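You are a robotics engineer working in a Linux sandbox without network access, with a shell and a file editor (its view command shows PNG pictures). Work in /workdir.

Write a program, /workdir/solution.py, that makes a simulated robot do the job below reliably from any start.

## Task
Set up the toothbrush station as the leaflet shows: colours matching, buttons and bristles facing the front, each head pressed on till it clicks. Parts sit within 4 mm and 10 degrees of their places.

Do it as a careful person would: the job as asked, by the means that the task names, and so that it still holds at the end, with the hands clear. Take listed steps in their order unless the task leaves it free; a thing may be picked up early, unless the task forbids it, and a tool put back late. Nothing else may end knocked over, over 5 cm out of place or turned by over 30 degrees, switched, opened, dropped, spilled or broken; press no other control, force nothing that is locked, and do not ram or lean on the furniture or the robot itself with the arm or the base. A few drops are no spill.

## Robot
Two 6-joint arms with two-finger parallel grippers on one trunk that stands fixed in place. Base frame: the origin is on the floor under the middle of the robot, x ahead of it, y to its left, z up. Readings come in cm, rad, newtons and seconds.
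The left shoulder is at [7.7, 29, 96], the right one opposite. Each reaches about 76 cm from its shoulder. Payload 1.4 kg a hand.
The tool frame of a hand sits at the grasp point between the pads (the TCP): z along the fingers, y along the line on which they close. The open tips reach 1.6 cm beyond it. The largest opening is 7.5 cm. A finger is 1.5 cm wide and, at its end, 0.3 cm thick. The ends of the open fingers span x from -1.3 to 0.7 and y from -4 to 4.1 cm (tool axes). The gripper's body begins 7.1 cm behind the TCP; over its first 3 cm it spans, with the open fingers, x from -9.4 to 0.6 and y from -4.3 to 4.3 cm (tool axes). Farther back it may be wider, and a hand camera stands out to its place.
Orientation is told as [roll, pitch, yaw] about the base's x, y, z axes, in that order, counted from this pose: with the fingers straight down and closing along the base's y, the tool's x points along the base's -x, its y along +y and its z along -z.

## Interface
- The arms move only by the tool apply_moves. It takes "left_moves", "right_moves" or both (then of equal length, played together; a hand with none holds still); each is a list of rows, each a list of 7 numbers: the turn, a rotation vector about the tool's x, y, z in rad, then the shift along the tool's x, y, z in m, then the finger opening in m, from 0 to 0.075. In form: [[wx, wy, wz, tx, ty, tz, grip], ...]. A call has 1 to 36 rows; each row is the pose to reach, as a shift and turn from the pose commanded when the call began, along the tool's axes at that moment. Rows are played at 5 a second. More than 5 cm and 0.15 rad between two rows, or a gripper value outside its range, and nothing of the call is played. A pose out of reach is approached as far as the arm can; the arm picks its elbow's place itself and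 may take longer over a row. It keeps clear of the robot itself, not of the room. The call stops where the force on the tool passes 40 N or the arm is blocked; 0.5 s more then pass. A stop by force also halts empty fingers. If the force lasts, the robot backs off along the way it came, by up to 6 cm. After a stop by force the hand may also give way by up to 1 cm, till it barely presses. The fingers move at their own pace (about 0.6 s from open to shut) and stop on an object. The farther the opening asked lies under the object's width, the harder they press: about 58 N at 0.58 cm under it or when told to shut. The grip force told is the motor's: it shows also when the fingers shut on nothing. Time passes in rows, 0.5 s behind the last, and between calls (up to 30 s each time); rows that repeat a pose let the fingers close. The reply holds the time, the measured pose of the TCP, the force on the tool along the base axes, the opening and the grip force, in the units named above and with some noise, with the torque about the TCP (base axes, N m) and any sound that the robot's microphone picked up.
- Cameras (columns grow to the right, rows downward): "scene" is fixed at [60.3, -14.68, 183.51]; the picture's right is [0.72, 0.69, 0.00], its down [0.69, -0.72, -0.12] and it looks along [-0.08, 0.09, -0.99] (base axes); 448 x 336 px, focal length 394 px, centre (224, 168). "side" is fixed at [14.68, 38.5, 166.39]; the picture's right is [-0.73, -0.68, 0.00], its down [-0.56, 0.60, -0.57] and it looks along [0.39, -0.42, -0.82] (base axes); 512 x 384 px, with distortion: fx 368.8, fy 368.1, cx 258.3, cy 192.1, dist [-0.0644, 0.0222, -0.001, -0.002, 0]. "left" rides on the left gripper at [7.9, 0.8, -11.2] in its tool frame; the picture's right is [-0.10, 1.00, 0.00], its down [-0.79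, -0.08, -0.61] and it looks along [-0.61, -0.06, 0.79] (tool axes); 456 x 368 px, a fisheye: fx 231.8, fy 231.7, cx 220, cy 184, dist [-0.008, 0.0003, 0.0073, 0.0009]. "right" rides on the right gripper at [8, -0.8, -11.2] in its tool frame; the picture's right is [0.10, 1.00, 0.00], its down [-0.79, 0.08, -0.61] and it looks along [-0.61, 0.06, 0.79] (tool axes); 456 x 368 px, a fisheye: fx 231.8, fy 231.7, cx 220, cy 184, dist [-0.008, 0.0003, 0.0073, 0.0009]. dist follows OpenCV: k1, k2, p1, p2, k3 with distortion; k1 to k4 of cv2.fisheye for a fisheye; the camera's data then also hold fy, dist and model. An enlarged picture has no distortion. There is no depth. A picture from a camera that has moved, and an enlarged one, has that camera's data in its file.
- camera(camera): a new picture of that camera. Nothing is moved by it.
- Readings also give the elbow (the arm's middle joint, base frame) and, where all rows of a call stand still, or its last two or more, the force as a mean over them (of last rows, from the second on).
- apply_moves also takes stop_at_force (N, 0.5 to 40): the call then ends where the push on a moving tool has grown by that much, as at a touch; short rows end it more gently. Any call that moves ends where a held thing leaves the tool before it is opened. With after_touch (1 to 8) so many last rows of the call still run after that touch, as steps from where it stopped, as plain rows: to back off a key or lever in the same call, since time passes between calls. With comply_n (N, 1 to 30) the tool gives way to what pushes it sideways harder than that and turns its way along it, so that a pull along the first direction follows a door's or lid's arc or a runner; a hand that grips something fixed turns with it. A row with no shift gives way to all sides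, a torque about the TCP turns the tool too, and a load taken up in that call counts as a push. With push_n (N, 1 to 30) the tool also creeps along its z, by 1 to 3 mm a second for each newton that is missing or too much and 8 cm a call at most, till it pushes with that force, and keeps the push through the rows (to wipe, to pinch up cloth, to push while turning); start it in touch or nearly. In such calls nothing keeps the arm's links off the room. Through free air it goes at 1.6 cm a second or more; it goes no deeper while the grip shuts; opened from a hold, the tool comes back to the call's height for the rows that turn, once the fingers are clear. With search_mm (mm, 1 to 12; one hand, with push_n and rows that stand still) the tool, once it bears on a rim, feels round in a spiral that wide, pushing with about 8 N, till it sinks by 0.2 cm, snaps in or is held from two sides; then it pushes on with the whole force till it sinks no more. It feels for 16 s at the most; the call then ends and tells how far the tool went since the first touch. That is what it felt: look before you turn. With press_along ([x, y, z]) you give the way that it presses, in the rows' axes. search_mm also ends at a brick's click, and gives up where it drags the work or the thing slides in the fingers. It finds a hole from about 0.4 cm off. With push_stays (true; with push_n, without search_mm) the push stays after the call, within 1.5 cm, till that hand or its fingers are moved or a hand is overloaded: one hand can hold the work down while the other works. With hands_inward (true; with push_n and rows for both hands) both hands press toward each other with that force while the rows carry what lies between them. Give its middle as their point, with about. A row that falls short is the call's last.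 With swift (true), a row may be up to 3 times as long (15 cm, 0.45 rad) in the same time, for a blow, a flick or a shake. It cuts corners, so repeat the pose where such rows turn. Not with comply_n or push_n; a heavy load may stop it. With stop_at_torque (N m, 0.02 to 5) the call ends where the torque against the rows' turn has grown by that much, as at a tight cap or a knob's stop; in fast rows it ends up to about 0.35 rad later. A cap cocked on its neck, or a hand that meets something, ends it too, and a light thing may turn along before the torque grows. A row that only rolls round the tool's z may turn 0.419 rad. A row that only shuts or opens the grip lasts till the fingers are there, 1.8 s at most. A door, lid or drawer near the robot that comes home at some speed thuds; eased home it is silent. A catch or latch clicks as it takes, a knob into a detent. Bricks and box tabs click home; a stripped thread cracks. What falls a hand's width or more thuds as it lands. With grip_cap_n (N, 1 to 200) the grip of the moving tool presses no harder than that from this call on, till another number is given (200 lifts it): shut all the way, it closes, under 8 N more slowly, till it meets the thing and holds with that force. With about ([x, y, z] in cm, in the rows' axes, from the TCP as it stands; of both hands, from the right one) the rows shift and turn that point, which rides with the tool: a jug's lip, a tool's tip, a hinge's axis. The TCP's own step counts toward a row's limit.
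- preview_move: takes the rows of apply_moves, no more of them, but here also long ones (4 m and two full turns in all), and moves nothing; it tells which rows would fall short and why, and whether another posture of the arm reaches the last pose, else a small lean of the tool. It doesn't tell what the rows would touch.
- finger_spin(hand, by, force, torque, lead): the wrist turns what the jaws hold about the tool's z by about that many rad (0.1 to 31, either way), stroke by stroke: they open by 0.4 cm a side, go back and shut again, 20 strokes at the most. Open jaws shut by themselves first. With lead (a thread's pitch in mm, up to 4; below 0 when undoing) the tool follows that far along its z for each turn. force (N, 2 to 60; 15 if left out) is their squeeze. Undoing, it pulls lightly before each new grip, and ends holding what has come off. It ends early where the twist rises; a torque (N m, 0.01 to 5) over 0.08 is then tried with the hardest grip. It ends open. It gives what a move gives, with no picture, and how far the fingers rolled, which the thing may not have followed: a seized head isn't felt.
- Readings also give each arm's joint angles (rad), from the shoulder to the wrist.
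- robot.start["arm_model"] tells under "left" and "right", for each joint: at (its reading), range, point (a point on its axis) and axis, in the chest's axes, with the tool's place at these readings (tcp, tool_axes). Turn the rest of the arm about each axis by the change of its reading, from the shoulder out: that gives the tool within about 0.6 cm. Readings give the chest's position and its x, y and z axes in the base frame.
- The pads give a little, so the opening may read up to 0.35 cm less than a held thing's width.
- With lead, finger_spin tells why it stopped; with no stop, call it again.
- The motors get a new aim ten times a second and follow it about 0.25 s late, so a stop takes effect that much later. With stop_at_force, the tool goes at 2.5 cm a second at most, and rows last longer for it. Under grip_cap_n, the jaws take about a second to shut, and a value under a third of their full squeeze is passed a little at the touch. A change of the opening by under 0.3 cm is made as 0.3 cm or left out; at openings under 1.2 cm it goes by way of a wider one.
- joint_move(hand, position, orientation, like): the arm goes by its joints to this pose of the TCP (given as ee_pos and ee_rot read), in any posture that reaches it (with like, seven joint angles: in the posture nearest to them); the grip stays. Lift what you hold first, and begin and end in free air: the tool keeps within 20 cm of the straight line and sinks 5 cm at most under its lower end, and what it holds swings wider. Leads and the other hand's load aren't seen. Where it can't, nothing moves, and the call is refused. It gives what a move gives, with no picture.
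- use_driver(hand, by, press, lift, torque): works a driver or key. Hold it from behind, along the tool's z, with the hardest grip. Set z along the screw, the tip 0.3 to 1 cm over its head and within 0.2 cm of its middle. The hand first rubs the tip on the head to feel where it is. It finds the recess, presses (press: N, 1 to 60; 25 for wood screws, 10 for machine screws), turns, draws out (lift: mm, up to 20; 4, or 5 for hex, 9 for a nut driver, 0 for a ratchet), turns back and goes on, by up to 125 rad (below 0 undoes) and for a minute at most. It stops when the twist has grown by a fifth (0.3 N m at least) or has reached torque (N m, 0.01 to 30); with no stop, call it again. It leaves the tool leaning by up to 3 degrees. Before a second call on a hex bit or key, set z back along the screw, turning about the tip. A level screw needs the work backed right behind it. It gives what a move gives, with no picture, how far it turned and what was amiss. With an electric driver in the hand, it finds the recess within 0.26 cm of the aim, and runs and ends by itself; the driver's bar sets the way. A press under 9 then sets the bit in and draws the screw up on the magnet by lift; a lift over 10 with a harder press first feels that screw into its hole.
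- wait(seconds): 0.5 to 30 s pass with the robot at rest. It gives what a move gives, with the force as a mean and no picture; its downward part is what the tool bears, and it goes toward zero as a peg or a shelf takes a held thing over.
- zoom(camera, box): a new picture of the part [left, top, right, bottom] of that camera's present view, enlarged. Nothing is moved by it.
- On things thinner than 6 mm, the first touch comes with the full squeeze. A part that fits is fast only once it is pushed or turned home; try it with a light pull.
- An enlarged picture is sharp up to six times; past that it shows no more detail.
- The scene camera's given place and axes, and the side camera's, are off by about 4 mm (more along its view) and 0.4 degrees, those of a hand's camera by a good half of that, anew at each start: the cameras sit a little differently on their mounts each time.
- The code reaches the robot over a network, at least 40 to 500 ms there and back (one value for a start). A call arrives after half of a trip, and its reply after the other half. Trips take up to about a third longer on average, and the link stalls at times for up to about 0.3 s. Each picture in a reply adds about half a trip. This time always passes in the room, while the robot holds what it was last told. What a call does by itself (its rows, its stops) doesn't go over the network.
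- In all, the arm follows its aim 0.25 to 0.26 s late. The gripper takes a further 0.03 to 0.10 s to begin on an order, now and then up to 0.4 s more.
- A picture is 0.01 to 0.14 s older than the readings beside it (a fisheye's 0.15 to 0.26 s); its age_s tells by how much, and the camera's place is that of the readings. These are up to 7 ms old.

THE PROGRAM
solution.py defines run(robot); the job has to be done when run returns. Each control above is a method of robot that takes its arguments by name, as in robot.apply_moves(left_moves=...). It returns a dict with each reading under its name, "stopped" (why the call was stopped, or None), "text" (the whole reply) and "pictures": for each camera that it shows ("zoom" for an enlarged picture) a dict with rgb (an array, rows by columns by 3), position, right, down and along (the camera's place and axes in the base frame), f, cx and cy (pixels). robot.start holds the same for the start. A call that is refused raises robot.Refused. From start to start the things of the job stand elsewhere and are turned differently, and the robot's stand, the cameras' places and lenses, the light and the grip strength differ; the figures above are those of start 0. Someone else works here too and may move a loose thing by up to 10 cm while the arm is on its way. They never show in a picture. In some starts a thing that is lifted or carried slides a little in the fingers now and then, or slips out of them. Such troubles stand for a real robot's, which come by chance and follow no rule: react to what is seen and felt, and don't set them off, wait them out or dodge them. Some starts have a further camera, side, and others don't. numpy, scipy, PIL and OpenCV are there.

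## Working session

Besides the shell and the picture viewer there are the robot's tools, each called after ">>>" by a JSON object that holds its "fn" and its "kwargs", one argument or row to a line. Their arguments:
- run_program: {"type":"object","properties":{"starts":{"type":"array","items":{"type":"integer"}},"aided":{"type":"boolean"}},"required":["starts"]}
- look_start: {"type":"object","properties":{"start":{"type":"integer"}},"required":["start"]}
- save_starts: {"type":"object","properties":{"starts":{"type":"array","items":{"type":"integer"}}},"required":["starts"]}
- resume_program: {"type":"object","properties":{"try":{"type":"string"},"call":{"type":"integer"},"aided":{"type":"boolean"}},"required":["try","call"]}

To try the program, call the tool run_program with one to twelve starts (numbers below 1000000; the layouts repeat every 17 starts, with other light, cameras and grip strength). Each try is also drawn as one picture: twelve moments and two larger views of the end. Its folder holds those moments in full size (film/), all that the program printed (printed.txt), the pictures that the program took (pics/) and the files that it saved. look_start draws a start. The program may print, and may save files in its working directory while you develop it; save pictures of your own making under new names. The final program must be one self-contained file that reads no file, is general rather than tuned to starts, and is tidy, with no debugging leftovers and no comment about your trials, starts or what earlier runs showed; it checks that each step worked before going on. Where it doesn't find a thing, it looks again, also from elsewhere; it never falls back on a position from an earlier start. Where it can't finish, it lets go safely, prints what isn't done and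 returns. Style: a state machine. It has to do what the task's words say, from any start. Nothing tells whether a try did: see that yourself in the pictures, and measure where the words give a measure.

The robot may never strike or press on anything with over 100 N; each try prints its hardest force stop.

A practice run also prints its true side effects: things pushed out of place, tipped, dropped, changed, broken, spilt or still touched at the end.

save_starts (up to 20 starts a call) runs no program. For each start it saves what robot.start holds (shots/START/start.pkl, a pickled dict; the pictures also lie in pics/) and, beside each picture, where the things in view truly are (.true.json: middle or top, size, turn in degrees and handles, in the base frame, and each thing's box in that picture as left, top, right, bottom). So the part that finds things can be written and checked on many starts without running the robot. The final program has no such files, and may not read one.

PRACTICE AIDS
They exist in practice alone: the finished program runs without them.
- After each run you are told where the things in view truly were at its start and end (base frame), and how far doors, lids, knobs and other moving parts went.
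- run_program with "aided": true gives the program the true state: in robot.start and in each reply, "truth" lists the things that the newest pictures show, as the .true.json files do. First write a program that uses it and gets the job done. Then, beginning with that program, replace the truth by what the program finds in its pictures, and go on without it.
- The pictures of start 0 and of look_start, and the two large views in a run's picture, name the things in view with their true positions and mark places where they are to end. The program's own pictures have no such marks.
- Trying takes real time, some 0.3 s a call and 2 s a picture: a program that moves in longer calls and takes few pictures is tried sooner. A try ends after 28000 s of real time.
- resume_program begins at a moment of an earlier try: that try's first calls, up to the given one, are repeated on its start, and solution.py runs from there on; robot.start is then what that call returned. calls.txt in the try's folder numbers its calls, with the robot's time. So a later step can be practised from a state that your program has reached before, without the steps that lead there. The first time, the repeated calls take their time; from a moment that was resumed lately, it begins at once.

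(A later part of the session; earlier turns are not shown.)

```bash
cd /workdir; cat src/p6_plan.py src/p7_rig.py
```

```text
# ------------------------------------------------------------------ planning

ROBOT_BODY = Block([-60, -50, 0], [17, 50, 93])
SIDE_ROOM = 56.0
FAR = 3.0

# For each kind of part: the heights on its axis where it may be held, the best of them, how far
# beyond the TCP its axis then lies, and by how much the fingers open to take it.
HOLDS = {"handle": ((4.3, 5.4, 6.5, 7.5, 8.7, 9.9), 7.0, 0.3, 2.0),
         "ring": ((0.5,), 0.5, 1.0, 2.0),
         "head": ((1.5, 2.0, 2.4), 2.2, 0.6, 2.2),
         "timer": ((2.5, 4.3, 6.0, 7.4), 6.5, 0.2, 2.0),
         "beaker": ((3.0, 4.4, 5.8, 7.0), 5.8, 0.0, 1.9)}
PITCHES = np.arange(-150, 151, 5)
YAWS = np.arange(-180, 180, 10)
BACK_OFF = 4.5
RELEASE = 1.2
LIFT = 3.2


def shape_distance(body, points):
    return np.min([part.distance(points) for part in body.solids], 0)


class Grasps:
    """The ways to hold a part: poses of the hand in the part's axes, by hold and by yaw."""

    def __init__(self, body, arm):
        heights, best, depth, spare = HOLDS[body.kind]
        self.width, self.opening = WIDTH[body.kind], WIDTH[body.kind] + spare
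        style, height, pitch, yaw = combinations(range(3), heights, PITCHES, YAWS)
        R, cos, sin = aim(pitch, yaw), np.cos(np.radians(pitch)), np.sin(np.radians(pitch))
        # Style 0 holds it deep in the pads. The others use the very tips, which then stay clear
        # of what it rests on: 1 if it lies, 2 if it is a ring that stands.
        overlap = min(0.8, self.width / 2 - 0.32)
        depth = np.choose(style, [depth, 1.6 + (np.maximum(0.9 * cos, -0.7 * cos) - overlap)
                                  / np.maximum(abs(sin), 0.1), 1.25])
        if body.kind == "ring":
            height = np.where(style == 2, 0.18, -0.1) + (1.6 - depth) * abs(cos) + np.maximum(0.7 * sin, -0.9 * sin)
            height = np.where(style == 1, best, height)
        self.hands = Pose(along(height, EZ) - along(depth, R[..., 2]), R)
        fits = np.choose(style, [True, (abs(sin) > 0.7) & (self.width < 3), (cos > 0.4) & (body.kind == "ring")])
        slant = ramp(abs(pitch), 15, 70) if body.kind == "head" else ramp(abs(pitch), 55, 150)
        self.cost = np.where(fits, (0.15 * (height - best)) ** 2 + slant + 0.1 * (pitch < 0)
                             + 0.4 * (style > 0), np.inf)
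        shut, wide = arm.gripper_balls(self.width), arm.gripper_balls(self.width + RELEASE)
        shut[FINGERS.stop:, 3] += 0.6
        for balls, back in ((shut, 0), (wide, 1), (wide, 2)):
            live = np.flatnonzero(np.isfinite(self.cost))
            points = self.hands[live].out(balls[:, :3] - back * EZ)
            self.cost[live[(shape_distance(body, points) - balls[:, 3]).min(1) < -0.03]] = np.inf


class Planner:
    """Finds postures and paths that keep the arms clear of everything known."""

    def __init__(self, world):
        self.world, self.grasps = world, {}
        self.rng = np.random.default_rng(0)

    def other(self, arm):
        return self.world.arms["right" if arm.side == "left" else "left"]

    def load(self, arm):
        return next((b for b in self.world.bodies.values() if b.parent == arm.side), None)

    def room_gaps(self, centres, radii, skip=()):
        """How far each ball is from the table and the things on it, up to FAR."""
        world = self.world
        gaps = np.minimum(centres[..., 2] - world.pose("table").p[2], SIDE_ROOM - abs(centres[..., 1]))
        gaps, radii = np.minimum(gaps - radii, FAR), np.broadcast_to(radii, gaps.shape)
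        for body in world.bodies.values():
            if body.name in skip or world.carried(body.name) or not body.solids:
                continue
            pose = world.pose(body.name)
            low, high = (corner + FAR * k for corner, k in zip(body.bounds(pose), (-1, 1)))
            close = np.nonzero((centres[..., 2] - radii < high[2]) & (centres[..., 1] - radii < high[1])
                               & (centres[..., 1] + radii > low[1]) & (centres[..., 0] + radii > low[0]))
            points, sizes, found = pose.into(centres[close]), radii[close], gaps[close]
            for part in body.solids if len(points) else ():
                near = np.flatnonzero(norm(points - part.centre) < part.size + sizes + found)
                found[near] = np.minimum(found[near], part.distance(points[near]) - sizes[near])
            gaps[close] = found
        return gaps

    def room(self, arm, q, opening, skip=(), passing=False):
        """For each posture: the room that the arm has, as a share of what it should have.
        On the way it should have more, and its load and the other arm count as well."""
        hands, joints = arm.frames(q)
        balls, (links, link_radii) = arm.gripper_balls(opening), arm.link_balls(joints)
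        if passing and self.load(arm):
            skin = self.load(arm).local.out(self.load(arm).skin)
            balls = np.vstack([np.c_[skin, np.zeros(len(skin))], balls])
        centres = np.concatenate([links[:, 7:], hands.out(balls[:, :3])], 1)
        radii = np.r_[link_radii[7:], balls[:, 3]]
        wish = np.interp(radii, (0.15, 1.0, 4.0), (1.5, 1.8, 2.8) if passing else (0.5, 1.2, 2.5))
        gaps = np.minimum(self.room_gaps(centres, radii, skip), ROBOT_BODY.distance(centres) - radii)
        ends = np.stack([centres[:, -1], hands.p], 1)
        room = np.minimum((gaps / wish).min(1), norm(ends[:, :, None] - links[:, None, :13]).min((1, 2)) - 7)
        if passing:
            theirs, their_radii = self.other(arm).balls()
            mine, bulky = (radii > 1.3) | (radii < 0.2), (their_radii > 1.3) | (their_radii < 0.2)
            apart = norm(centres[:, mine, None] - theirs[bulky]) - radii[mine, None] - their_radii[bulky]
            room = np.minimum(room, apart.min((1, 2)) / 4 - 0.25)
        return room

    # ---- paths

    def route(self, arm, goal, opening):
        """The corners of a clear path in joint space from where the arm is to a posture."""
        ends = np.array([arm.q, goal])
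        first, last = self.room(arm, ends, opening, passing=True)
        if last < 0:
            return None
        for corners in self.detours(arm, ends):
            path = between(corners, 0.03)
            tools = arm.chain(path)[0]
            way = np.r_[0, np.cumsum(norm(np.diff(tools.p, axis=0)))]
            least = np.minimum(first + 0.06 * way, last + 0.06 * (way[-1] - way)) - 0.08
            if (self.room(arm, path, opening, passing=True) > np.minimum(least, 0.9)).all():
                return corners[1:]
        return None

    def detours(self, arm, ends):
        """Paths between two postures: the straight one, then ones by ever wider ways round."""
        yield ends
        hands = arm.frames(ends)[0]
        for size in (3, 5, 8, 12, 18, 25):
            rises = [size * EZ, size * (EZ - 0.6 * EX), size * (0.7 * EZ - 0.7 * hands.axis)]
            rises += list(size * (0.6 * EZ + 0.6 * self.rng.normal(size=(8, 2, 3))))
            for rise in rises:
                vias = arm.joints_for(hands.shifted(rise))
                vias = vias[arm.leeway(vias) > 0]
                for chosen in [vias[k:k + 1] for k in range(len(vias))] + [vias] * (len(vias) == 2):
                    yield np.vstack([ends[0], chosen, ends[1]])
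        for _ in range(60):
            vias = ends + self.rng.normal(size=(2, 6)) * 0.25 - (0, 0.35, 0, 0, 0, 0)
            if arm.leeway(vias).min() > 0:
                yield np.vstack([ends[0], vias, ends[1]])

    # ---- views

    def vantages(self, arm, points, distance, cost_of_way, but, lowest):
        """Postures from which the arm's camera sees these points, the best first, with the hand
        and its camera above the height lowest. cost_of_way judges the way the camera looks."""
        target = points.mean(0)
        pitch, yaw, aside, scale = combinations(np.arange(-10, 101, 11), np.arange(-96, 97, 12),
                                                (-0.45, 0, 0.45), (0.8, 1, 1.3, 1.7))
        R = aim(pitch, yaw)
        way = turned(R, unit(np.c_[0 * aside - 0.25, aside, 0 * aside + 0.97]))
        eyes = target - along(distance * scale, way)
        hands = Pose(eyes - R @ arm.mount.p, R)
        q = arm.joints_for(hands)
        allowed = (arm.leeway(q) > 0.08) & (np.minimum(eyes[:, 2], hands.p[:, 2]) > lowest)
        cost = np.where(allowed, cost_of_way(way) + abs(np.log(scale)) + 0.4 * abs(aside)
                        + 0.08 * norm(q - arm.q), np.inf)
        order = np.argsort(cost)[:np.isfinite(cost).sum()]
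        for batch in np.split(order, range(60, len(order), 60)) if len(order) else ():
            for i in batch[self.room(arm, q[batch], arm.grip, passing=True) > 1]:
                if self.world.hidden(points, eyes[i], but, [self.other(arm)]).mean() < 0.25:
                    yield q[i]

    # ---- grasps

    def stance_cost(self, arm, body, hands, opening, lift=LIFT):
        """What it costs to take or leave a part with the hand at each of these poses: to go
        between there and above it with the part, and between there and behind it without."""
        width = WIDTH[body.kind]
        stations = [(0 * EZ, 0, opening), (lift * EZ, 0, width), (0 * EZ, BACK_OFF, opening),
                    (0 * EZ, BACK_OFF / 3, opening), (lift / 2 * EZ, 0, width)]
        cost = 3 * hands.R[:, 2, 1] ** 2 + np.where(hands.axis[:, 2] > 0.2, np.inf, 0)
        cost[(arm.leeway(arm.solve(hands)) < -0.1) | (abs(hands.R[:, 2, 1]) > 0.6)] = np.inf
        postures = np.zeros((len(stations), len(cost), 6))
        for k, (rise, back, _) in enumerate(stations):
            live = np.flatnonzero(np.isfinite(cost))
            postures[k, live] = arm.joints_for(hands[live].shifted(rise - back * hands.axis[live]))
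            leeway = arm.leeway(postures[k, live])
            cost[live] += np.where(leeway > 0.04, 0.3 * ramp(leeway, 0.5, 0) ** 2, np.inf)
        for k, (_, _, apart) in enumerate(stations):
            live = np.flatnonzero(np.isfinite(cost))
            room = self.room(arm, postures[k, live], apart, [body.name]) if len(live) else live
            cost[live] += np.where(room > 0.25, ramp(room, 1.1, 0) ** 2, np.inf)
        return cost

    def ways_to_hold(self, body, arm):
        if (body.kind, arm.side) not in self.grasps:
            self.grasps[body.kind, arm.side] = Grasps(body, arm)
        return self.grasps[body.kind, arm.side]

    def grasp_costs(self, arm, body, pose, taking, lift=LIFT):
        """The cost of each way to hold a part at this pose, by hold and by yaw."""
        grasps = self.ways_to_hold(body, arm)
        cost, live = grasps.cost / 2, np.flatnonzero(np.isfinite(grasps.cost))
        cost[live] += self.stance_cost(arm, body, pose @ grasps.hands[live],
                                       grasps.opening if taking else grasps.width + RELEASE, lift)
        return cost.reshape(-1, len(YAWS))

    def staging_costs(self, arm, body, stages, costs, taking):
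        """For each of some poses of a part: the cheapest way to hold it there, with its cost."""
        grasps, costs = self.ways_to_hold(body, arm), costs.flatten()
        live, balls = np.flatnonzero(np.isfinite(costs)), arm.gripper_balls(grasps.opening)
        hands = stages[0] @ grasps.hands[live]
        lowest = (hands.out(balls[:, :3])[..., 2] - balls[:, 3]).min(1) - stages[0].out(body.skin)[:, 2].min()
        costs[live] += np.where((hands.axis[:, 2] < -0.3) & (lowest > 0.15), 6 * hands.R[:, 2, 1] ** 2, np.inf)
        jumbled = costs + self.rng.uniform(0, 0.7, len(costs))
        best = np.argsort(jumbled)[:min(14, np.isfinite(costs).sum())]
        found = np.full((len(stages.p), len(best) + 1), np.inf)
        if len(best):
            stage, way = combinations(range(len(stages.p)), best)
            found[:, :-1] = (costs[way] + self.stance_cost(
                arm, body, stages[stage] @ grasps.hands[way],
                grasps.opening if taking else grasps.width + RELEASE)).reshape(len(found), -1)
        return found.min(1), np.r_[best, 0][found.argmin(1)]

    @staticmethod
    def attitudes(body, grasp):
        """The ways a part may be put down from a grasp: standing, and lying under the hand."""
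        side = unit(cross(EZ, grasp.R[:, 1]))
        up = -side * np.sign(side @ grasp.axis + 1e-6)
        return ([np.eye(3)] * (body.kind != "handle")
                + [np.array([EZ, cross(up, EZ), up])] * (body.kind != "ring"))

    def stages(self, body, attitude, spots, count):
        """Free poses for a part in this attitude, turned any way, on some of these spots."""
        poses = Pose(spots[self.rng.integers(len(spots), size=4 * count)],
                     yawed(self.rng.uniform(0, 360, 4 * count)) @ attitude)
        lowest = (body.skin @ attitude[2]).min()
        poses = poses.shifted(-square_to(poses.R @ body.middle, EZ) - lowest * EZ)
        skin = poses.out(body.skin)
        floor, skin[..., 2] = skin[..., 2].min(1), np.maximum(skin[..., 2], skin[..., 2].min(1)[:, None] + 1)
        board = self.world.pose("board")
        inside = (abs(board.into(skin)[..., :2]) < np.array(BOARD_HALF) - 0.7).all((1, 2))
        free = self.room_gaps(skin, 0, [body.name]).min(1) > 0.95
        return poses[np.flatnonzero(free & (inside | (floor < board.p[2] - 0.5)))[:count]]

    def transfer(self, body, goal, turn_cost, spots, lift, aside=False):
        """The next move that brings a part toward a goal: an arm, the hand's pose in the part's
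        axes, and where to put it down on the way (None: at the goal, unless it is to go aside).
        turn_cost says what it costs, by YAWS, to leave it turned at the goal. None if there is
        no such move."""
        arms, pose = list(self.world.arms.values()), self.world.pose(body.name)
        take = [self.grasp_costs(arm, body, pose, True) for arm in arms]
        leave = [self.grasp_costs(arm, body, goal, False, lift) for arm in arms]
        leave = [np.min([np.roll(costs, -yaw // 10, 1) + extra for yaw, extra in zip(YAWS, turn_cost)], 0)
                 for costs in leave]
        options = [(np.inf if aside else (a + b).min(), arm, (a + b).argmin(), None)
                   for arm, a, b in zip(arms, take, leave)]
        if min(option[0] for option in options) > 2.5:
            for arm, costs in zip(arms, take):
                options += self.staged_options(arm, body, costs, leave, spots)
        cost, arm, way, stage = min(options, key=lambda option: option[0])
        return (arm, self.ways_to_hold(body, arm).hands[way], stage) if cost < np.inf else None

    def staged_options(self, arm, body, take, leave, spots):
        """Moves that put a part down, standing or lying, where a hand can take it to the goal."""
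        if not np.isfinite(take.min()):
            return []
        options = []
        for attitude in self.attitudes(body, self.ways_to_hold(body, arm).hands[take.argmin()]):
            stages = self.stages(body, attitude, spots, 250)
            if not len(stages.p):
                continue
            first, way = self.staging_costs(arm, body, stages, take, False)
            order = np.argsort(first)[:min(150, np.isfinite(first).sum())]
            for helper, costs in zip(self.world.arms.values(), leave) if len(order) else ():
                total = 1.5 + first[order] + self.staging_costs(helper, body, stages[order], costs, True)[0]
                best = order[total.argmin()]
                options.append((total.min(), arm, way[best], stages[best]))
        return options

    def resting_place(self, arm, body, spots):
        """A free pose in which the arm can put down the part that it holds, or None."""
        grasp = body.local.inverse()
        stages = Pose.join([self.stages(body, attitude, spots, 300) for attitude in self.attitudes(body, grasp)])
        for gap in (0, 0.5, 1.0, 2.0, 4.0):
            cost = self.stance_cost(arm, body, stages.shifted(gap * EZ) @ grasp, WIDTH[body.kind] + RELEASE)
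            cost += 0.02 * norm(stages.p - arm.hand().p) + (stages.axis[:, 2] < 0.5)
            if np.isfinite(cost).any():
                return stages[cost.argmin()]
        return None

# ----------------------------------------------------------------------- rig

# How far a thing may be from where it is thought to be: in the fingers, where it is only guessed,
# where it was seen to rest, and on its seat.
SLIP = spread([0.5, 0.03, 0.5], [2, 8, 2])
GUESS = spread(0.5, 7)
SLIDE = spread([0.5, 0.5, 0.05], [0.7, 0.7, 7])
RATTLE = spread([0.1, 0.1, 0.3], [0.5, 0.5, 8])


class Setback(Exception):
    """A step has not gone as planned."""


class Rig:
    """The robot's two arms and cameras, with the world as it is known."""

    def __init__(self, robot):
        self.robot = robot
        self.arms = {side: Arm(robot.start, side) for side in ("left", "right")}
        self.world = World(self.arms)
        self.planner = Planner(self.world)
        self.sounds = ""

    # ---- moving

    def send(self, arm, rows, **how):
        rows = np.c_[turn_of(rows.R), rows.p / 100, np.full(len(rows.p), arm.grip / 100)]
        try:
            reply = self.robot.apply_moves(**{arm.side + "_moves": rows.round(6).tolist()}, **how)
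        except self.robot.Refused as refusal:
            raise Setback("a move of the %s arm was refused: %s" % (arm.side, refusal)) from None
        self.world.arm_moved(arm, arm.read(reply))
        self.sounds += str(reply.get("heard", ""))
        if reply["stopped"]:
            arm.anchor()
            raise Setback(reply["stopped"])

    def play(self, arm, postures, free=True, **how):
        """Moves through joint postures, one a row, leading each joint by what friction and strain
        hold it back. What a free move falls short by is made up for in the next ones."""
        aims, before = [], arm.q
        for step in np.diff(np.vstack([arm.q, postures]), axis=0):
            arm.trend = np.clip(arm.trend + step / STIR, -1, 1)
            aims.append(arm.trend * FRICTION_LAG - arm.strain * SERVO_GIVE + arm.bias)
        aims = postures + np.array(aims)
        rows = arm.chain(arm.told)[0].inverse() @ arm.chain(aims)[0]
        self.send(arm, Pose.join([line(Pose(), rows[0], 2.8), rows[1:]]), **how)
        arm.told, short = aims[-1], postures[-1] - arm.q
        if free and abs(short).max() > 0.08:
            arm.anchor()
            raise Setback("the %s arm did not get where it was sent" % arm.side)
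        if free:
            arm.bias += short * (0.4 + 0.5 * ramp(norm(arm.q - before), 0.05, 0.5))

    def stay(self, arm, rows=2, **how):
        self.send(arm, Pose(np.zeros((rows, 3))), **how)

    def set_grip(self, arm, opening, force=200):
        arm.grip = opening
        self.stay(arm, grip_cap_n=force)

    def follow(self, arm, corners, pace=3.5, **how):
        """Goes by straight lines in joint space through postures, at up to pace cm a row."""
        path = between(np.vstack([arm.q, corners]), 0.02)
        tools = arm.chain(path)[0]
        steps = tools[:-1].to(tools[1:])
        size = np.maximum(norm(steps[:, :3]) / pace, norm(steps[:, 3:]) / min(0.11, 0.04 * pace))
        way = np.r_[0, np.cumsum(size + 1e-9)]
        count = int(way[-1]) + 2
        marks = np.r_[(np.arange(1, count) - 0.5) / (count - 1), 1, 1] * way[-1]
        postures = np.array([np.interp(marks, way, joint) for joint in path.T]).T
        for rows in np.array_split(postures, len(postures) // 32 + 1):
            self.play(arm, rows, **how)

    def glide(self, arm, hand, pace=1.0, **how):
        """Moves the hand on a straight line to a pose."""
        self.follow(arm, arm.joints_for(line(arm.hand(), hand, 1.0)), pace, **how)

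    def settle(self, arm, hand, within, tries):
        """Closes the gap that friction leaves between the hand and a pose."""
        for _ in range(tries):
            miss = arm.hand().to(hand)
            if norm(miss[:3]) < within and norm(miss[3:]) < within / 8:
                break
            self.play(arm, np.tile(arm.joints_for(hand), (2, 1)))

    def travel(self, arm, q, grip=None):
        """Goes to a posture by a clear path, with the other arm out of the way if need be."""
        opening = max(arm.opening, grip or 0)
        route = self.planner.route(arm, q, opening)
        other = self.planner.other(arm)
        if route is None and norm(other.q - self.parking(other)) > 0.1:
            way = self.planner.route(other, self.parking(other), other.opening)
            if way is not None:
                self.follow(other, way)
                route = self.planner.route(arm, q, opening)
        if route is None:
            raise Setback("there is no clear path for the %s arm" % arm.side)
        load, arm.grip = self.planner.load(arm), arm.grip if grip is None else grip
        self.follow(arm, route, 2.5 if load else 3.5)
        if load:
            self.world.loosen(load.name, spread([0.06, 0.01, 0.06], [0.2, 0.8, 0.2]))

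    @staticmethod
    def parking(arm):
        return arm.solve(Pose([28, arm.sign * 42, 105], aim(20, arm.sign * 25)))

    def park(self, arm):
        if norm(arm.q - self.parking(arm)) > 0.1:
            self.travel(arm, self.parking(arm))

    # ---- looking

    def view(self, arm, points, distance, cost_of_way, but=(), lowest=0.0):
        """Brings a camera to where it sees these points. False if there is no such place."""
        for q in itertools.islice(self.planner.vantages(arm, points, distance, cost_of_way, but, lowest), 4):
            route = self.planner.route(arm, q, arm.opening)
            if route is not None:
                self.follow(arm, route)
                return True
        return False

    def look(self, arm, points):
        """An enlarged picture of these points from a hand's camera."""
        data = self.robot.zoom(camera=arm.side, box=arm.window(points))["pictures"]["zoom"]
        picture = Picture(data, arm.gains)
        q = arm.solve(picture.eye @ arm.mount.inverse())
        self.world.arm_moved(arm, q - arm.q)
        arm.q, picture.eye = q, self.world.eye(arm)
        return picture

    def see(self, arm, names, margin=1.0, points=None, seek=True):
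        """Pictures some things, or these points of them, and measures them. Returns their matches."""
        world = self.world
        if points is None:
            points = np.vstack([world.pose(name).out(world.bodies[name].skin) for name in names])
        margin += min(2.5 * world.doubt(names[0], arm.side, points.mean(0)), 3)
        return self.measure(arm, self.look(arm, star(points[:, None], margin).reshape(-1, 3)), names, seek)

    def freedom(self, body):
        if not body.loose:
            return SLIP if body.parent in self.arms else RATTLE
        return SLIDE + spread(0, [0, 0, 7], body.local.R) if body.sure else GUESS

    def measure(self, arm, picture, names, seek=True):
        """Refines all that a picture shows, and may seek the named things farther off. A part
        that is missing from it is no longer sure."""
        world, matches = self.world, {}
        bodies = [world.bodies["station"], world.bodies["board"]]
        for body in bodies + sorted(world.parts(), key=lambda part: part.name not in names):
            jump = self.freedom(body) if seek and body.name in names else None
            matches[body.name] = world.measure(picture, arm, body.name, jump)
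            if matches[body.name].absent and body.kind in LENGTH and not world.carried(body.name):
                body.sure = False
        return [matches[name] for name in names]
```

```bash
cd /workdir; cat src/p8_scout.py src/p9_skills.py
```

```text
# ------------------------------------------------------------------ scouting

# Views that take in the table: the point looked at (from the station, y toward the arm's own
# side) and the way the camera looks.
ROUND = [((0, 8), (0.6, -0.3, -0.7)), ((0, 24), (0.3, 0.1, -0.9)), ((0, 16), (0.4, -0.7, -0.6)),
         ((-12, 22), (0.2, -0.3, -0.9)), ((6, 24), (0.8, 0.2, -0.6))]
HEADROOM = 12.0
VOXEL = 0.6


class Scout(Rig):
    """Finds the station, the board, the leaflet and the parts."""

    def __init__(self, robot):
        super().__init__(robot)
        self.album, self.spots, self.mirages = [], None, {}
        self.rng = np.random.default_rng(0)
        lowest = min(arm.hand().p[2] for arm in self.arms.values())
        self.world.put(Body("table", "table", []), None, Pose((lowest - 15) * EZ), spread(0, 0))

    def level(self):
        return self.world.pose("table").p[2]

    def field(self, arm):
        """Points that span the useful part of a hand camera's view."""
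        return self.world.eye(arm).out(np.transpose(combinations((-16, 16), (-15, 3), (15,))))

    def sight_fingers(self, arm):
        """Learns how a camera sits on its hand from where it shows the fingers."""
        fingers = Body("fingers", "fingers", fingers_shape(arm.opening))
        picture = self.look(arm, arm.hand().out(np.transpose(combinations((-3, 1), (-5, 5), (-1, 2.5)))))
        self.world.put(fingers, arm.side, Pose(), spread(0.03, 0.1))
        match = self.world.measure(picture, arm, "fingers")
        self.world.forget("fingers")
        return match.clear

    # ---- the station

    def station_guesses(self, picture):
        """Poses and socket colours of the station: wherever three coloured rims lie in a row."""
        blobs = [[cv2.minAreaRect(outline)[:2] + (colour,) for outline in cv2.findContours(
            np.uint8(picture.match(colour) > 0.5), cv2.RETR_EXTERNAL, cv2.CHAIN_APPROX_NONE)[0]
            if len(outline) >= 20] for colour in COLOURS]
        eye = picture.eye.p
        for triple in itertools.product(*blobs):
            pixels, sizes, colours = zip(*triple)
            at = picture.on_level(pixels, eye[2] - 1)
            order = np.argsort(-at[:, 1])
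            at = eye + (at[order] - eye) * norm(SOCKETS[0] - SOCKETS[2]) / max(norm(at[order[0]] - at[order[2]]), 1e-6)
            widths = np.max(sizes, 1)[order] * picture.eye.into(at)[:, 2] / picture.f
            if norm(at[1] - at.mean(0)) < 0.5 and (abs(widths - 3.8) < 1.3).all():
                R = yawed(heading(at[0] - at[2]) - 90)
                yield Pose(at.mean(0) - R @ SOCKETS[1], R), [colours[k] for k in order]

    def sight_station(self, arm, picture):
        """Measures the station where it is expected, or else wherever the picture shows it."""
        world = self.world
        known = "station" in world.bodies
        if known and world.doubt("station", arm.side, world.middle("station")) < 0.8:
            if self.measure(arm, picture, ["station"])[0].ok:
                return True
        guesses = [(Body("station", "station", station_shape(colours), colours), pose)
                   for pose, colours in self.station_guesses(picture)][:6]
        former = world.bodies.pop("station") if known and not world.parts() else None
        matches = [world.match(picture, body, pose, spread(0.6, 4)) for body, pose in guesses]
        if former:
            world.bodies["station"] = former
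        good = [k for k, match in enumerate(matches) if match.clear]
        if not good:
            return False
        best = max(good, key=lambda k: matches[k].merit)
        if not known:
            self.set_up(*guesses[best])
        elif norm(matches[best].middle.p - world.middle("station")) > 1 + 4 * world.doubt(
                "station", arm.side, world.middle("station")):
            world.loosen("station", spread([8, 8, 0], [0, 0, 20]))
        world.absorb(picture, arm, "station", matches[best])
        self.measure(arm, picture, ["board"])
        return True

    def set_up(self, station, pose):
        """Begins the world with the station, and the board and the table under it."""
        world, rise = self.world, (STATION_HEIGHT + BOARD_HEIGHT) * EZ
        world.put(world.bodies["table"], None, Pose(pose.p * EZ - rise), spread([0, 0, 4], 0.03))
        world.put(station, "table", Pose(square_to(pose.p, EZ) + rise, pose.R),
                  spread([5, 5, 0.02], [0.05, 0.05, 8]))
        world.put(Body("board", "board", board_shape()), "station", Pose(-STATION_HEIGHT * EZ),
                  spread([1.5, 1.5, 0.01], [0.02, 0.02, 3]))
        world.hand_over("board", "table")
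        station.sure = world.bodies["board"].sure = True

    def find_station(self):
        """Has each arm look over the table, from one high place after another, till it sees the station."""
        for arm in self.arms.values():
            self.park(self.planner.other(arm))
            for pitch, yaw, y in ((25, -10, 14), (40, -25, 22), (45, 0, 10), (30, 20, 16)):
                self.travel(arm, arm.solve(Pose([36, arm.sign * y, 104], aim(pitch, arm.sign * yaw))))
                if self.sight_fingers(arm) & self.sight_station(arm, self.look(arm, self.field(arm))):
                    break
        return "station" in self.world.bodies

    # ---- pictures of the table

    def photograph(self, arm, target, way, distance=32):
        """Adds a wide and a narrow picture of a place, taken looking this way, to the album."""
        other, way = self.planner.other(arm), unit(way)
        self.park(other)
        if self.view(arm, star(target, 1), distance, lambda ways: 3 * norm(ways - way), list(self.world.bodies),
                     self.level() + HEADROOM):
            for points in (self.field(arm), star(target, 15)):
                picture = self.look(arm, points)
                self.sight_station(arm, picture)
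                picture.arm, picture.q = arm, arm.q
                picture.open = self.uncovered(picture, self.arms.values(), list(self.world.bodies))
                self.album.append(picture)

    def go_round(self, jitter=0.0):
        """Fills the album with views of the whole table."""
        self.album = []
        for arm in reversed(self.arms.values()):
            for (x, y), way in ROUND:
                target = self.world.pose("station").out([x, arm.sign * y, -STATION_HEIGHT])
                self.photograph(arm, target + self.rng.normal(size=3) * (25, 25, 0) * jitter,
                                np.multiply(way, (1, arm.sign, 1)) + self.rng.normal(size=3) * jitter)

    def go_about(self, place, jitter):
        """Fills the album with views of one place."""
        self.album = []
        place = np.r_[place[:2], self.level()]
        for arm in sorted(self.arms.values(), key=lambda arm: arm.sign * place[1]):
            for way in ((0.3, -0.6, -0.8), (0.6, 0.3, -0.8)):
                self.photograph(arm, place, np.multiply(way, (1, arm.sign, 1)) + self.rng.normal(size=3) * jitter)

    def uncovered(self, picture, arms, but):
        """A mask of the pixels in which neither these arms nor known things hide the table."""
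        u, v = np.meshgrid(*[(np.arange(76) + 0.5) * size / 76 - 0.5 for size in picture.size])
        way = picture.rays(np.c_[u.ravel(), v.ravel()])
        ends = picture.eye.p + along((picture.eye.p[2] - self.level()) / np.maximum(-way[:, 2], 0.2), way)
        covered = self.world.hidden(ends, picture.eye.p, but, arms).reshape(u.shape)
        return cv2.resize(np.float32(~ndimage.binary_dilation(covered)), tuple(picture.size))

    def likeness(self, colour):
        """A function that tells how well points have this colour wherever the album shows them."""
        layers = []
        for picture in self.album:
            picture.eye = picture.arm.frames(picture.q)[0] @ picture.arm.eye_in_hand()
            shown = picture.open * self.uncovered(picture, [], ["station", "board"])
            shown[[0, -1]] = shown[:, [0, -1]] = 0
            weight = shown * np.float32(np.sqrt(picture.f / 300))
            layers.append((picture, np.dstack([weight * picture.match(colour), weight])))

        def judge(points):
            flat = points.reshape(-1, 3)
            rows = np.float32(np.pad(flat, ((0, -len(flat) % 500), (0, 0)))).reshape(-1, 500, 3)
            total = sum(picture.sample(layer, picture.quick_pixels(rows)) for picture, layer in layers)
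            return (total[..., 0] / (total[..., 1] + 0.5)).ravel()[:len(flat)].reshape(points.shape[:-1])
        return judge

    # ---- the room

    def map_table(self):
        """Finds the leaflet, and the spots where a part can be put down."""
        world, wood, board = self.world, self.likeness("wood"), self.world.pose("board")
        x, y, yaw = combinations(np.arange(11, 36, 0.7), np.arange(-35, 36, 1.0), np.arange(-30, 31, 2.0))
        tried = board @ Pose(np.c_[x, y, 0 * x - BOARD_HEIGHT], yawed(yaw))
        before = [(-0.8, y, 0) for y in range(-20, 21, 8)] + [(1.5, y, 0) for y in (-22.5, 22.5)]
        behind = [(0.8, y, 0) for y in range(-20, 21, 8)] + [(1.5, y, 0) for y in (-20, 20)]
        score = wood(tried.out(before)).mean(1) - wood(tried.out(behind)).mean(1)
        if score.max() > 0.4:
            pose = world.pose("table").inverse() @ tried[score.argmax()] @ Pose(R=LEAFLET_LEAN)
            world.put(Body("leaflet", "leaflet", leaflet_shape()), "table", pose, spread(0, 0))
        x, y = np.meshgrid(np.arange(-40, 15, 1.5), np.arange(-60, 61, 1.5))
        on_board = (abs(x) < BOARD_HALF[0]) & (abs(y) < BOARD_HALF[1])
        by_board = (abs(x) < BOARD_HALF[0] + 2) & (abs(y) < BOARD_HALF[1] + 2)
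        points = board.out(np.dstack([x, y, np.where(on_board, 0, -BOARD_HEIGHT)]))
        firm = ndimage.binary_fill_holes(by_board | (wood(points) > 0.3))
        self.spots = board.into(points[ndimage.binary_erosion(firm, np.ones((11, 11))) | on_board])

    def free_spots(self):
        return self.world.pose("board").out(self.spots)

    # ---- parts

    def spot(self, body):
        """Puts a part where the album shows it best, as a guess. False if it shows it nowhere."""
        world, judge = self.world, self.likeness("cream" if body.colour == "pale" else body.colour)
        grid = np.stack(np.meshgrid(np.arange(17, 85, VOXEL), np.arange(-SIDE_ROOM, SIDE_ROOM, VOXEL),
                                    self.level() + np.arange(0.5, 8, 0.9), indexing="ij"), -1)
        filled, span = judge(grid), int((WIDTH[body.kind] + 4) / VOXEL)
        lumps = np.maximum(filled - ndimage.uniform_filter(filled, (span, span, 1)) - 0.15, 0).ravel() ** 3
        if lumps.sum() == 0:
            return False
        seeds = grid.reshape(-1, 3)[self.rng.choice(len(lumps), 12000, p=lumps / lumps.sum())]
        inner, outer = (np.vstack(points) - body.middle for points in
                        zip(*[part.probes(body.colour) for part in body.shape if isinstance(part, Lathe)]))
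        outer = outer[shape_distance(body, outer + body.middle) > 0.5]
        tilt = self.rng.choice([0, 0, 90, 90, 90, np.nan], len(seeds))
        leaning = np.isnan(tilt)
        tilt[leaning] = self.rng.uniform(0, 180, leaning.sum())
        angles = np.c_[self.rng.uniform(0, 360, len(seeds)), tilt, self.rng.uniform(0, 360, len(seeds))]
        state = np.c_[seeds - turned(self.attitude(angles), inner[self.rng.integers(len(inner), size=len(seeds))]),
                      angles, leaning]
        for count, shift in ((400, 0.6), (200, 0.4), (100, 0.25), (50, 0.15), (1, 0)):
            poses = Pose(state[:, :3], self.attitude(state[:, 3:6]))
            inside = poses.out(inner)
            score = judge(inside).mean(1) - 0.8 * judge(poses.out(outer)).mean(1) - 0.03 * state[:, 6]
            score -= 0.2 * ramp(inside[..., 2].min(1) - self.level(), 5.5, 7) + self.on_liner(poses.p)
            score -= (self.planner.room_gaps(inside[:, ::3], 0, ["board"]) < -0.3).mean(1)
            for mirage in self.mirages.get(body.name, ()):
                score -= 0.3 * (norm(poses.p - mirage) < 2)
            best = np.argsort(-score)[:count]
            state = np.repeat(state[best], 12, 0)
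            steps = self.rng.normal(size=state.shape) * shift * (1, 1, 1, 12, 12, 40, 0)
            steps[::12], steps[:, 4] = 0, steps[:, 4] * state[:, 6]
            state += steps
        if score.max() < 0.18:
            return False
        pose = self.right_way_up(body, poses[best[0]] @ Pose(-body.middle))
        cov = spread(0.3, 0) + spread(0, [8 if state[0, 6] else 3, 3, 3], yawed(state[0, 3] + 90))
        cov += spread(0, [0, 0, 60 * (body.kind in FACED)], pose.R)
        body.sure = False
        world.put(body, "table", world.pose("table").inverse() @ pose, cov)
        return True

    def on_liner(self, points):
        """Which points lie on a socket's liner, which has the colour of a handle and a ring."""
        apart = self.world.pose("station").into(points)[..., None, :] - np.array(SOCKETS)
        return ((norm(apart[..., :2]) < 2.2) & (apart[..., 2] < 1.2)).any(-1)

    @staticmethod
    def attitude(angles):
        """Rotations from (bearing, tilt, spin about the own axis), in degrees."""
        return yawed(angles[:, 0]) @ turn(along(np.radians(angles[:, 1]), EY)) @ yawed(angles[:, 2])

    def right_way_up(self, body, pose):
        """Of a part with two like ends, the top is the upper one; or, if it lies, the one away from the board."""
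        away = np.sign(self.world.pose("board").into(pose.out(body.middle))[0]) * self.world.pose("board").R[:, 0]
        alike = body.kind in ("ring", "timer")
        return pose @ body.flip() if alike and pose.axis @ (EZ + 0.5 * away) < 0 else pose

    def examine(self, name, views=3):
        """Looks at a part closely, from several sides if need be. It is sure once it was seen
        clearly, and is known well enough to be taken or judged. Returns whether it was there."""
        world, body = self.world, self.world.bodies[name]
        arms = sorted(self.arms.values(), key=lambda arm: -arm.sign * world.middle(name)[1])
        ways, seen, missed = [], 0, 0
        for arm in [arms[0]] + ([arms[0], arms[1]] * views)[:views - 1]:
            pose = world.pose(name)
            face = pose.R[:, 0] if body.kind in FACED else unit(EX - EZ)

            def cost_of_way(way):
                return (5 * (way[:, 2] + 0.95 - 0.25 * abs(pose.axis[2])) ** 2 - 0.5 * way @ face + (way @ pose.axis) ** 2
                        + sum(3 * ramp(angle_between(way, old), 60, 0) for old in ways))
            self.park(self.planner.other(arm))
            if not self.view(arm, pose.out(body.skin[::7]), 22, cost_of_way, [name, body.parent, "station", "board"],
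                             self.level() + HEADROOM):
                continue
            ways.append(world.middle(name) - world.eye(arm).p)
            match, = self.see(arm, [name], 2.5)
            seen, missed = seen + (match.clear if body.loose else match.ok), missed + match.absent
            body.sure = seen > missed
            if self.known(body) if body.sure else missed > seen + (not body.loose):
                break
        body.sure = seen > missed and not self.on_liner(world.middle(name))
        return body.sure

    def known(self, body):
        doubts = self.world.turn_doubt(body.name)
        return (self.world.doubt(body.name, "station", self.world.middle(body.name)) < 0.25
                and doubts[:2].max() < 3 and (body.kind not in FACED or doubts[2] < 3))

# ------------------------------------------------------------------ handling

GRIP_FORCE = {"handle": 35, "ring": 12, "head": 200, "timer": 20, "beaker": 20}
PRESS_FORCE = 34
STEP = 0.2


class Worker(Scout):
    """Takes parts, fits them and lets them go."""

    def __init__(self, robot):
        super().__init__(robot)
        self.doubted = set()

    def take(self, arm, body, grasp):
        """Shuts the fingers on a part. grasp is the hand's pose in the part's axes."""
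        def hand(back=0.0):
            return self.world.pose(body.name) @ grasp @ Pose(-back * EZ)
        planned = hand()
        self.park(self.planner.other(arm))
        self.travel(arm, arm.joints_for(hand(BACK_OFF)), WIDTH[body.kind] + HOLDS[body.kind][3])
        self.confirm(arm, body)
        change = planned.to(hand())
        if norm(change[:3]) > 1.2 or norm(change[3:]) > 0.25:
            raise Setback("the %s has shifted" % body.name)
        self.glide(arm, hand(BACK_OFF - 1))
        self.glide(arm, hand(), stop_at_force=18)
        self.see(arm, [body.name], 1.5, seek=False)
        self.settle(arm, hand(), 0.08, 3)
        self.set_grip(arm, 0.0, GRIP_FORCE[body.kind])
        if not self.grips(arm, body):
            body.sure = False
            self.set_grip(arm, WIDTH[body.kind] + HOLDS[body.kind][3])
            raise Setback("the fingers did not shut on the %s" % body.name)
        self.attach(arm, body)

    def confirm(self, arm, body):
        """Checks that a part is still there. If it did not show from here before and was there
        all the same, it need not show now."""
        match, = self.see(arm, [body.name], 1.5)
        if body.name in self.doubted:
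            self.doubted.discard(body.name)
        elif not match.ok:
            body.sure = False
            self.doubted.add(body.name)
            raise Setback("the %s is not where it was" % body.name)

    @staticmethod
    def grips(arm, body):
        return -0.7 < arm.opening - WIDTH[body.kind] < 0.3

    def attach(self, arm, body):
        """The fingers have shut on a part: it rides with the hand, centred between them."""
        world = self.world
        world.hand_over(body.name, arm.side)
        body.sure = True
        world.loosen(body.name, spread([0.05, 0.3, 0.05], [2, 1.0, 2]) + spread(0, [0, 0, 3], body.local.R))
        ends = np.array([-1, 1]) * max(body.middle[2], 1.5)

        def model():
            points = body.local.out(body.middle + along(ends, EZ))
            A = np.zeros((2, len(world.cov)))
            A[:, world.slots[body.name]] = [lever(points.mean(0), point)[1] for point in points]
            return points[:, 1], A
        world.update(model, np.eye(2) / 0.03 ** 2, np.zeros(2))

    @staticmethod
    def holding(body, pose, height=0.0):
        """The hand's pose that has a held part this high above a pose."""
        return pose.shifted(height * EZ) @ body.local.inverse()

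    def offset(self, body, pose):
        return self.world.pose(body.name).p - pose.p

    def watch(self, arm, point, names):
        """Has the other hand's camera look at a point across this hand's line of sight."""
        sight = unit(square_to(point - self.world.eye(arm).p, EZ))
        return self.view(self.planner.other(arm), star(point, 0.7), 17,
                         lambda way: 2 * (way @ sight) ** 2 + 4 * (way[:, 2] + 0.55) ** 2, names)

    def nudge(self, arm, hand, **how):
        self.play(arm, np.tile(arm.joints_for(hand), (2, 1)), **how)

    def aim_down(self, arm, body, seat, mouth):
        """Brings a held part to just above the mouth over its seat. It comes from above each
        time, since the joints' friction is then the same and can be made up for."""
        for attempt in range(5):
            if attempt:
                self.nudge(arm, self.holding(body, seat, mouth + 5 * STEP), free=False)
            for height in mouth + STEP * np.arange(4, 0, -1):
                self.nudge(arm, self.holding(body, seat, height))
            if norm(self.offset(body, seat)[:2]) < 0.08 + 0.02 * attempt:
                break

    def lower(self, arm, body, seat, mouth, last):
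        """Lowers a held part until it bears on something or is at the height last above its seat,
        and steers it till it is past the mouth. Returns the height that it has come to."""
        height = reached = self.offset(body, seat)[2]
        while height > last and reached - height < 0.4:
            guided = reached < mouth - 0.3
            height = max(height - STEP * (1.5 if guided else 1), last)
            self.nudge(arm, self.holding(body, seat, height), free=False)
            reached = self.offset(body, seat)[2]
            if not guided and reached - height < STEP:
                arm.bias += 0.4 * (arm.joints_for(self.holding(body, seat, reached)) - arm.q)
        return reached

    def push(self, arm, body, seat, force):
        """Bears straight down on a held part with this force, and keeps it over its seat."""
        there = self.holding(body, seat, self.offset(body, seat)[2])
        arm.bias += 0.5 * (arm.joints_for(there) - arm.q)
        arm.bear(body.local.p, force * EZ)
        self.nudge(arm, there, free=False)

    def push_home(self, arm, body, seat):
        """Pushes a held part down ever harder till it clicks, then eases off."""
        unloaded, force = arm.bias.copy(), 0.0
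        for _ in range(24):
            if self.clicked() or arm.force[2] > PRESS_FORCE or self.offset(body, seat)[2] < -1.5:
                break
            force = min(force + (4 if force < 20 else 2.5), arm.force[2] + 8)
            self.push(arm, body, seat, force)
        for left in (0.75, 0.5, 0.25, 0, 0):
            arm.bias = unloaded + min(2 * left + 0.5, 1) * (arm.bias - unloaded)
            self.push(arm, body, seat, left * force)

    def clicked(self):
        return "snap" in self.sounds or "click" in self.sounds

    def let_go(self, arm, body, parent, pose, cov):
        """Opens the fingers, where the part will come to rest at this pose, and backs away."""
        self.nudge(arm, arm.hand(), free=False)
        self.set_grip(arm, WIDTH[body.kind] + RELEASE)
        self.world.put(body, parent, self.world.pose(parent).inverse() @ pose, cov)
        self.glide(arm, arm.hand() @ Pose(-BACK_OFF * EZ))

    def put_down(self, arm, body, stage):
        """Puts a held part down at a free pose on the table or the board."""
        world = self.world
        self.park(self.planner.other(arm))
        self.travel(arm, arm.joints_for(self.holding(body, stage, LIFT)))
        self.see(arm, [body.name], 4.0)
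        self.glide(arm, self.holding(body, stage, 0.9), 0.6)
        self.lower(arm, body, stage, 0.0, -0.5)
        rest = stage.shifted(square_to(self.offset(body, stage), EZ))
        rolls = spread(0, [0, 0, 20 * (stage.axis[2] < 0.5)], stage.R)
        self.let_go(arm, body, "table", rest, spread([0.4, 0.4, 0.05], [1, 1, 3]) + rolls)
        body.sure = False

    def withdraw(self, arm):
        """Takes the hand out of a tight place: upward with a part, else rather backward."""
        hand, load = arm.hand(), self.planner.load(arm)
        ways = [EZ] if load else [-hand.axis, unit(EZ - hand.axis), EZ]
        paths = [arm.joints_for(line(hand, hand.shifted(BACK_OFF * way), 1.0)) for way in ways]
        paths = [path for path in paths if arm.leeway(path).min() > 0]
        rooms = [min(self.planner.room(arm, path, arm.opening, passing=True).min(), 0.3) for path in paths]
        if paths and hand.p[2] < self.level() + 26:
            self.follow(arm, paths[int(np.argmax(rooms))], 0.7)
```

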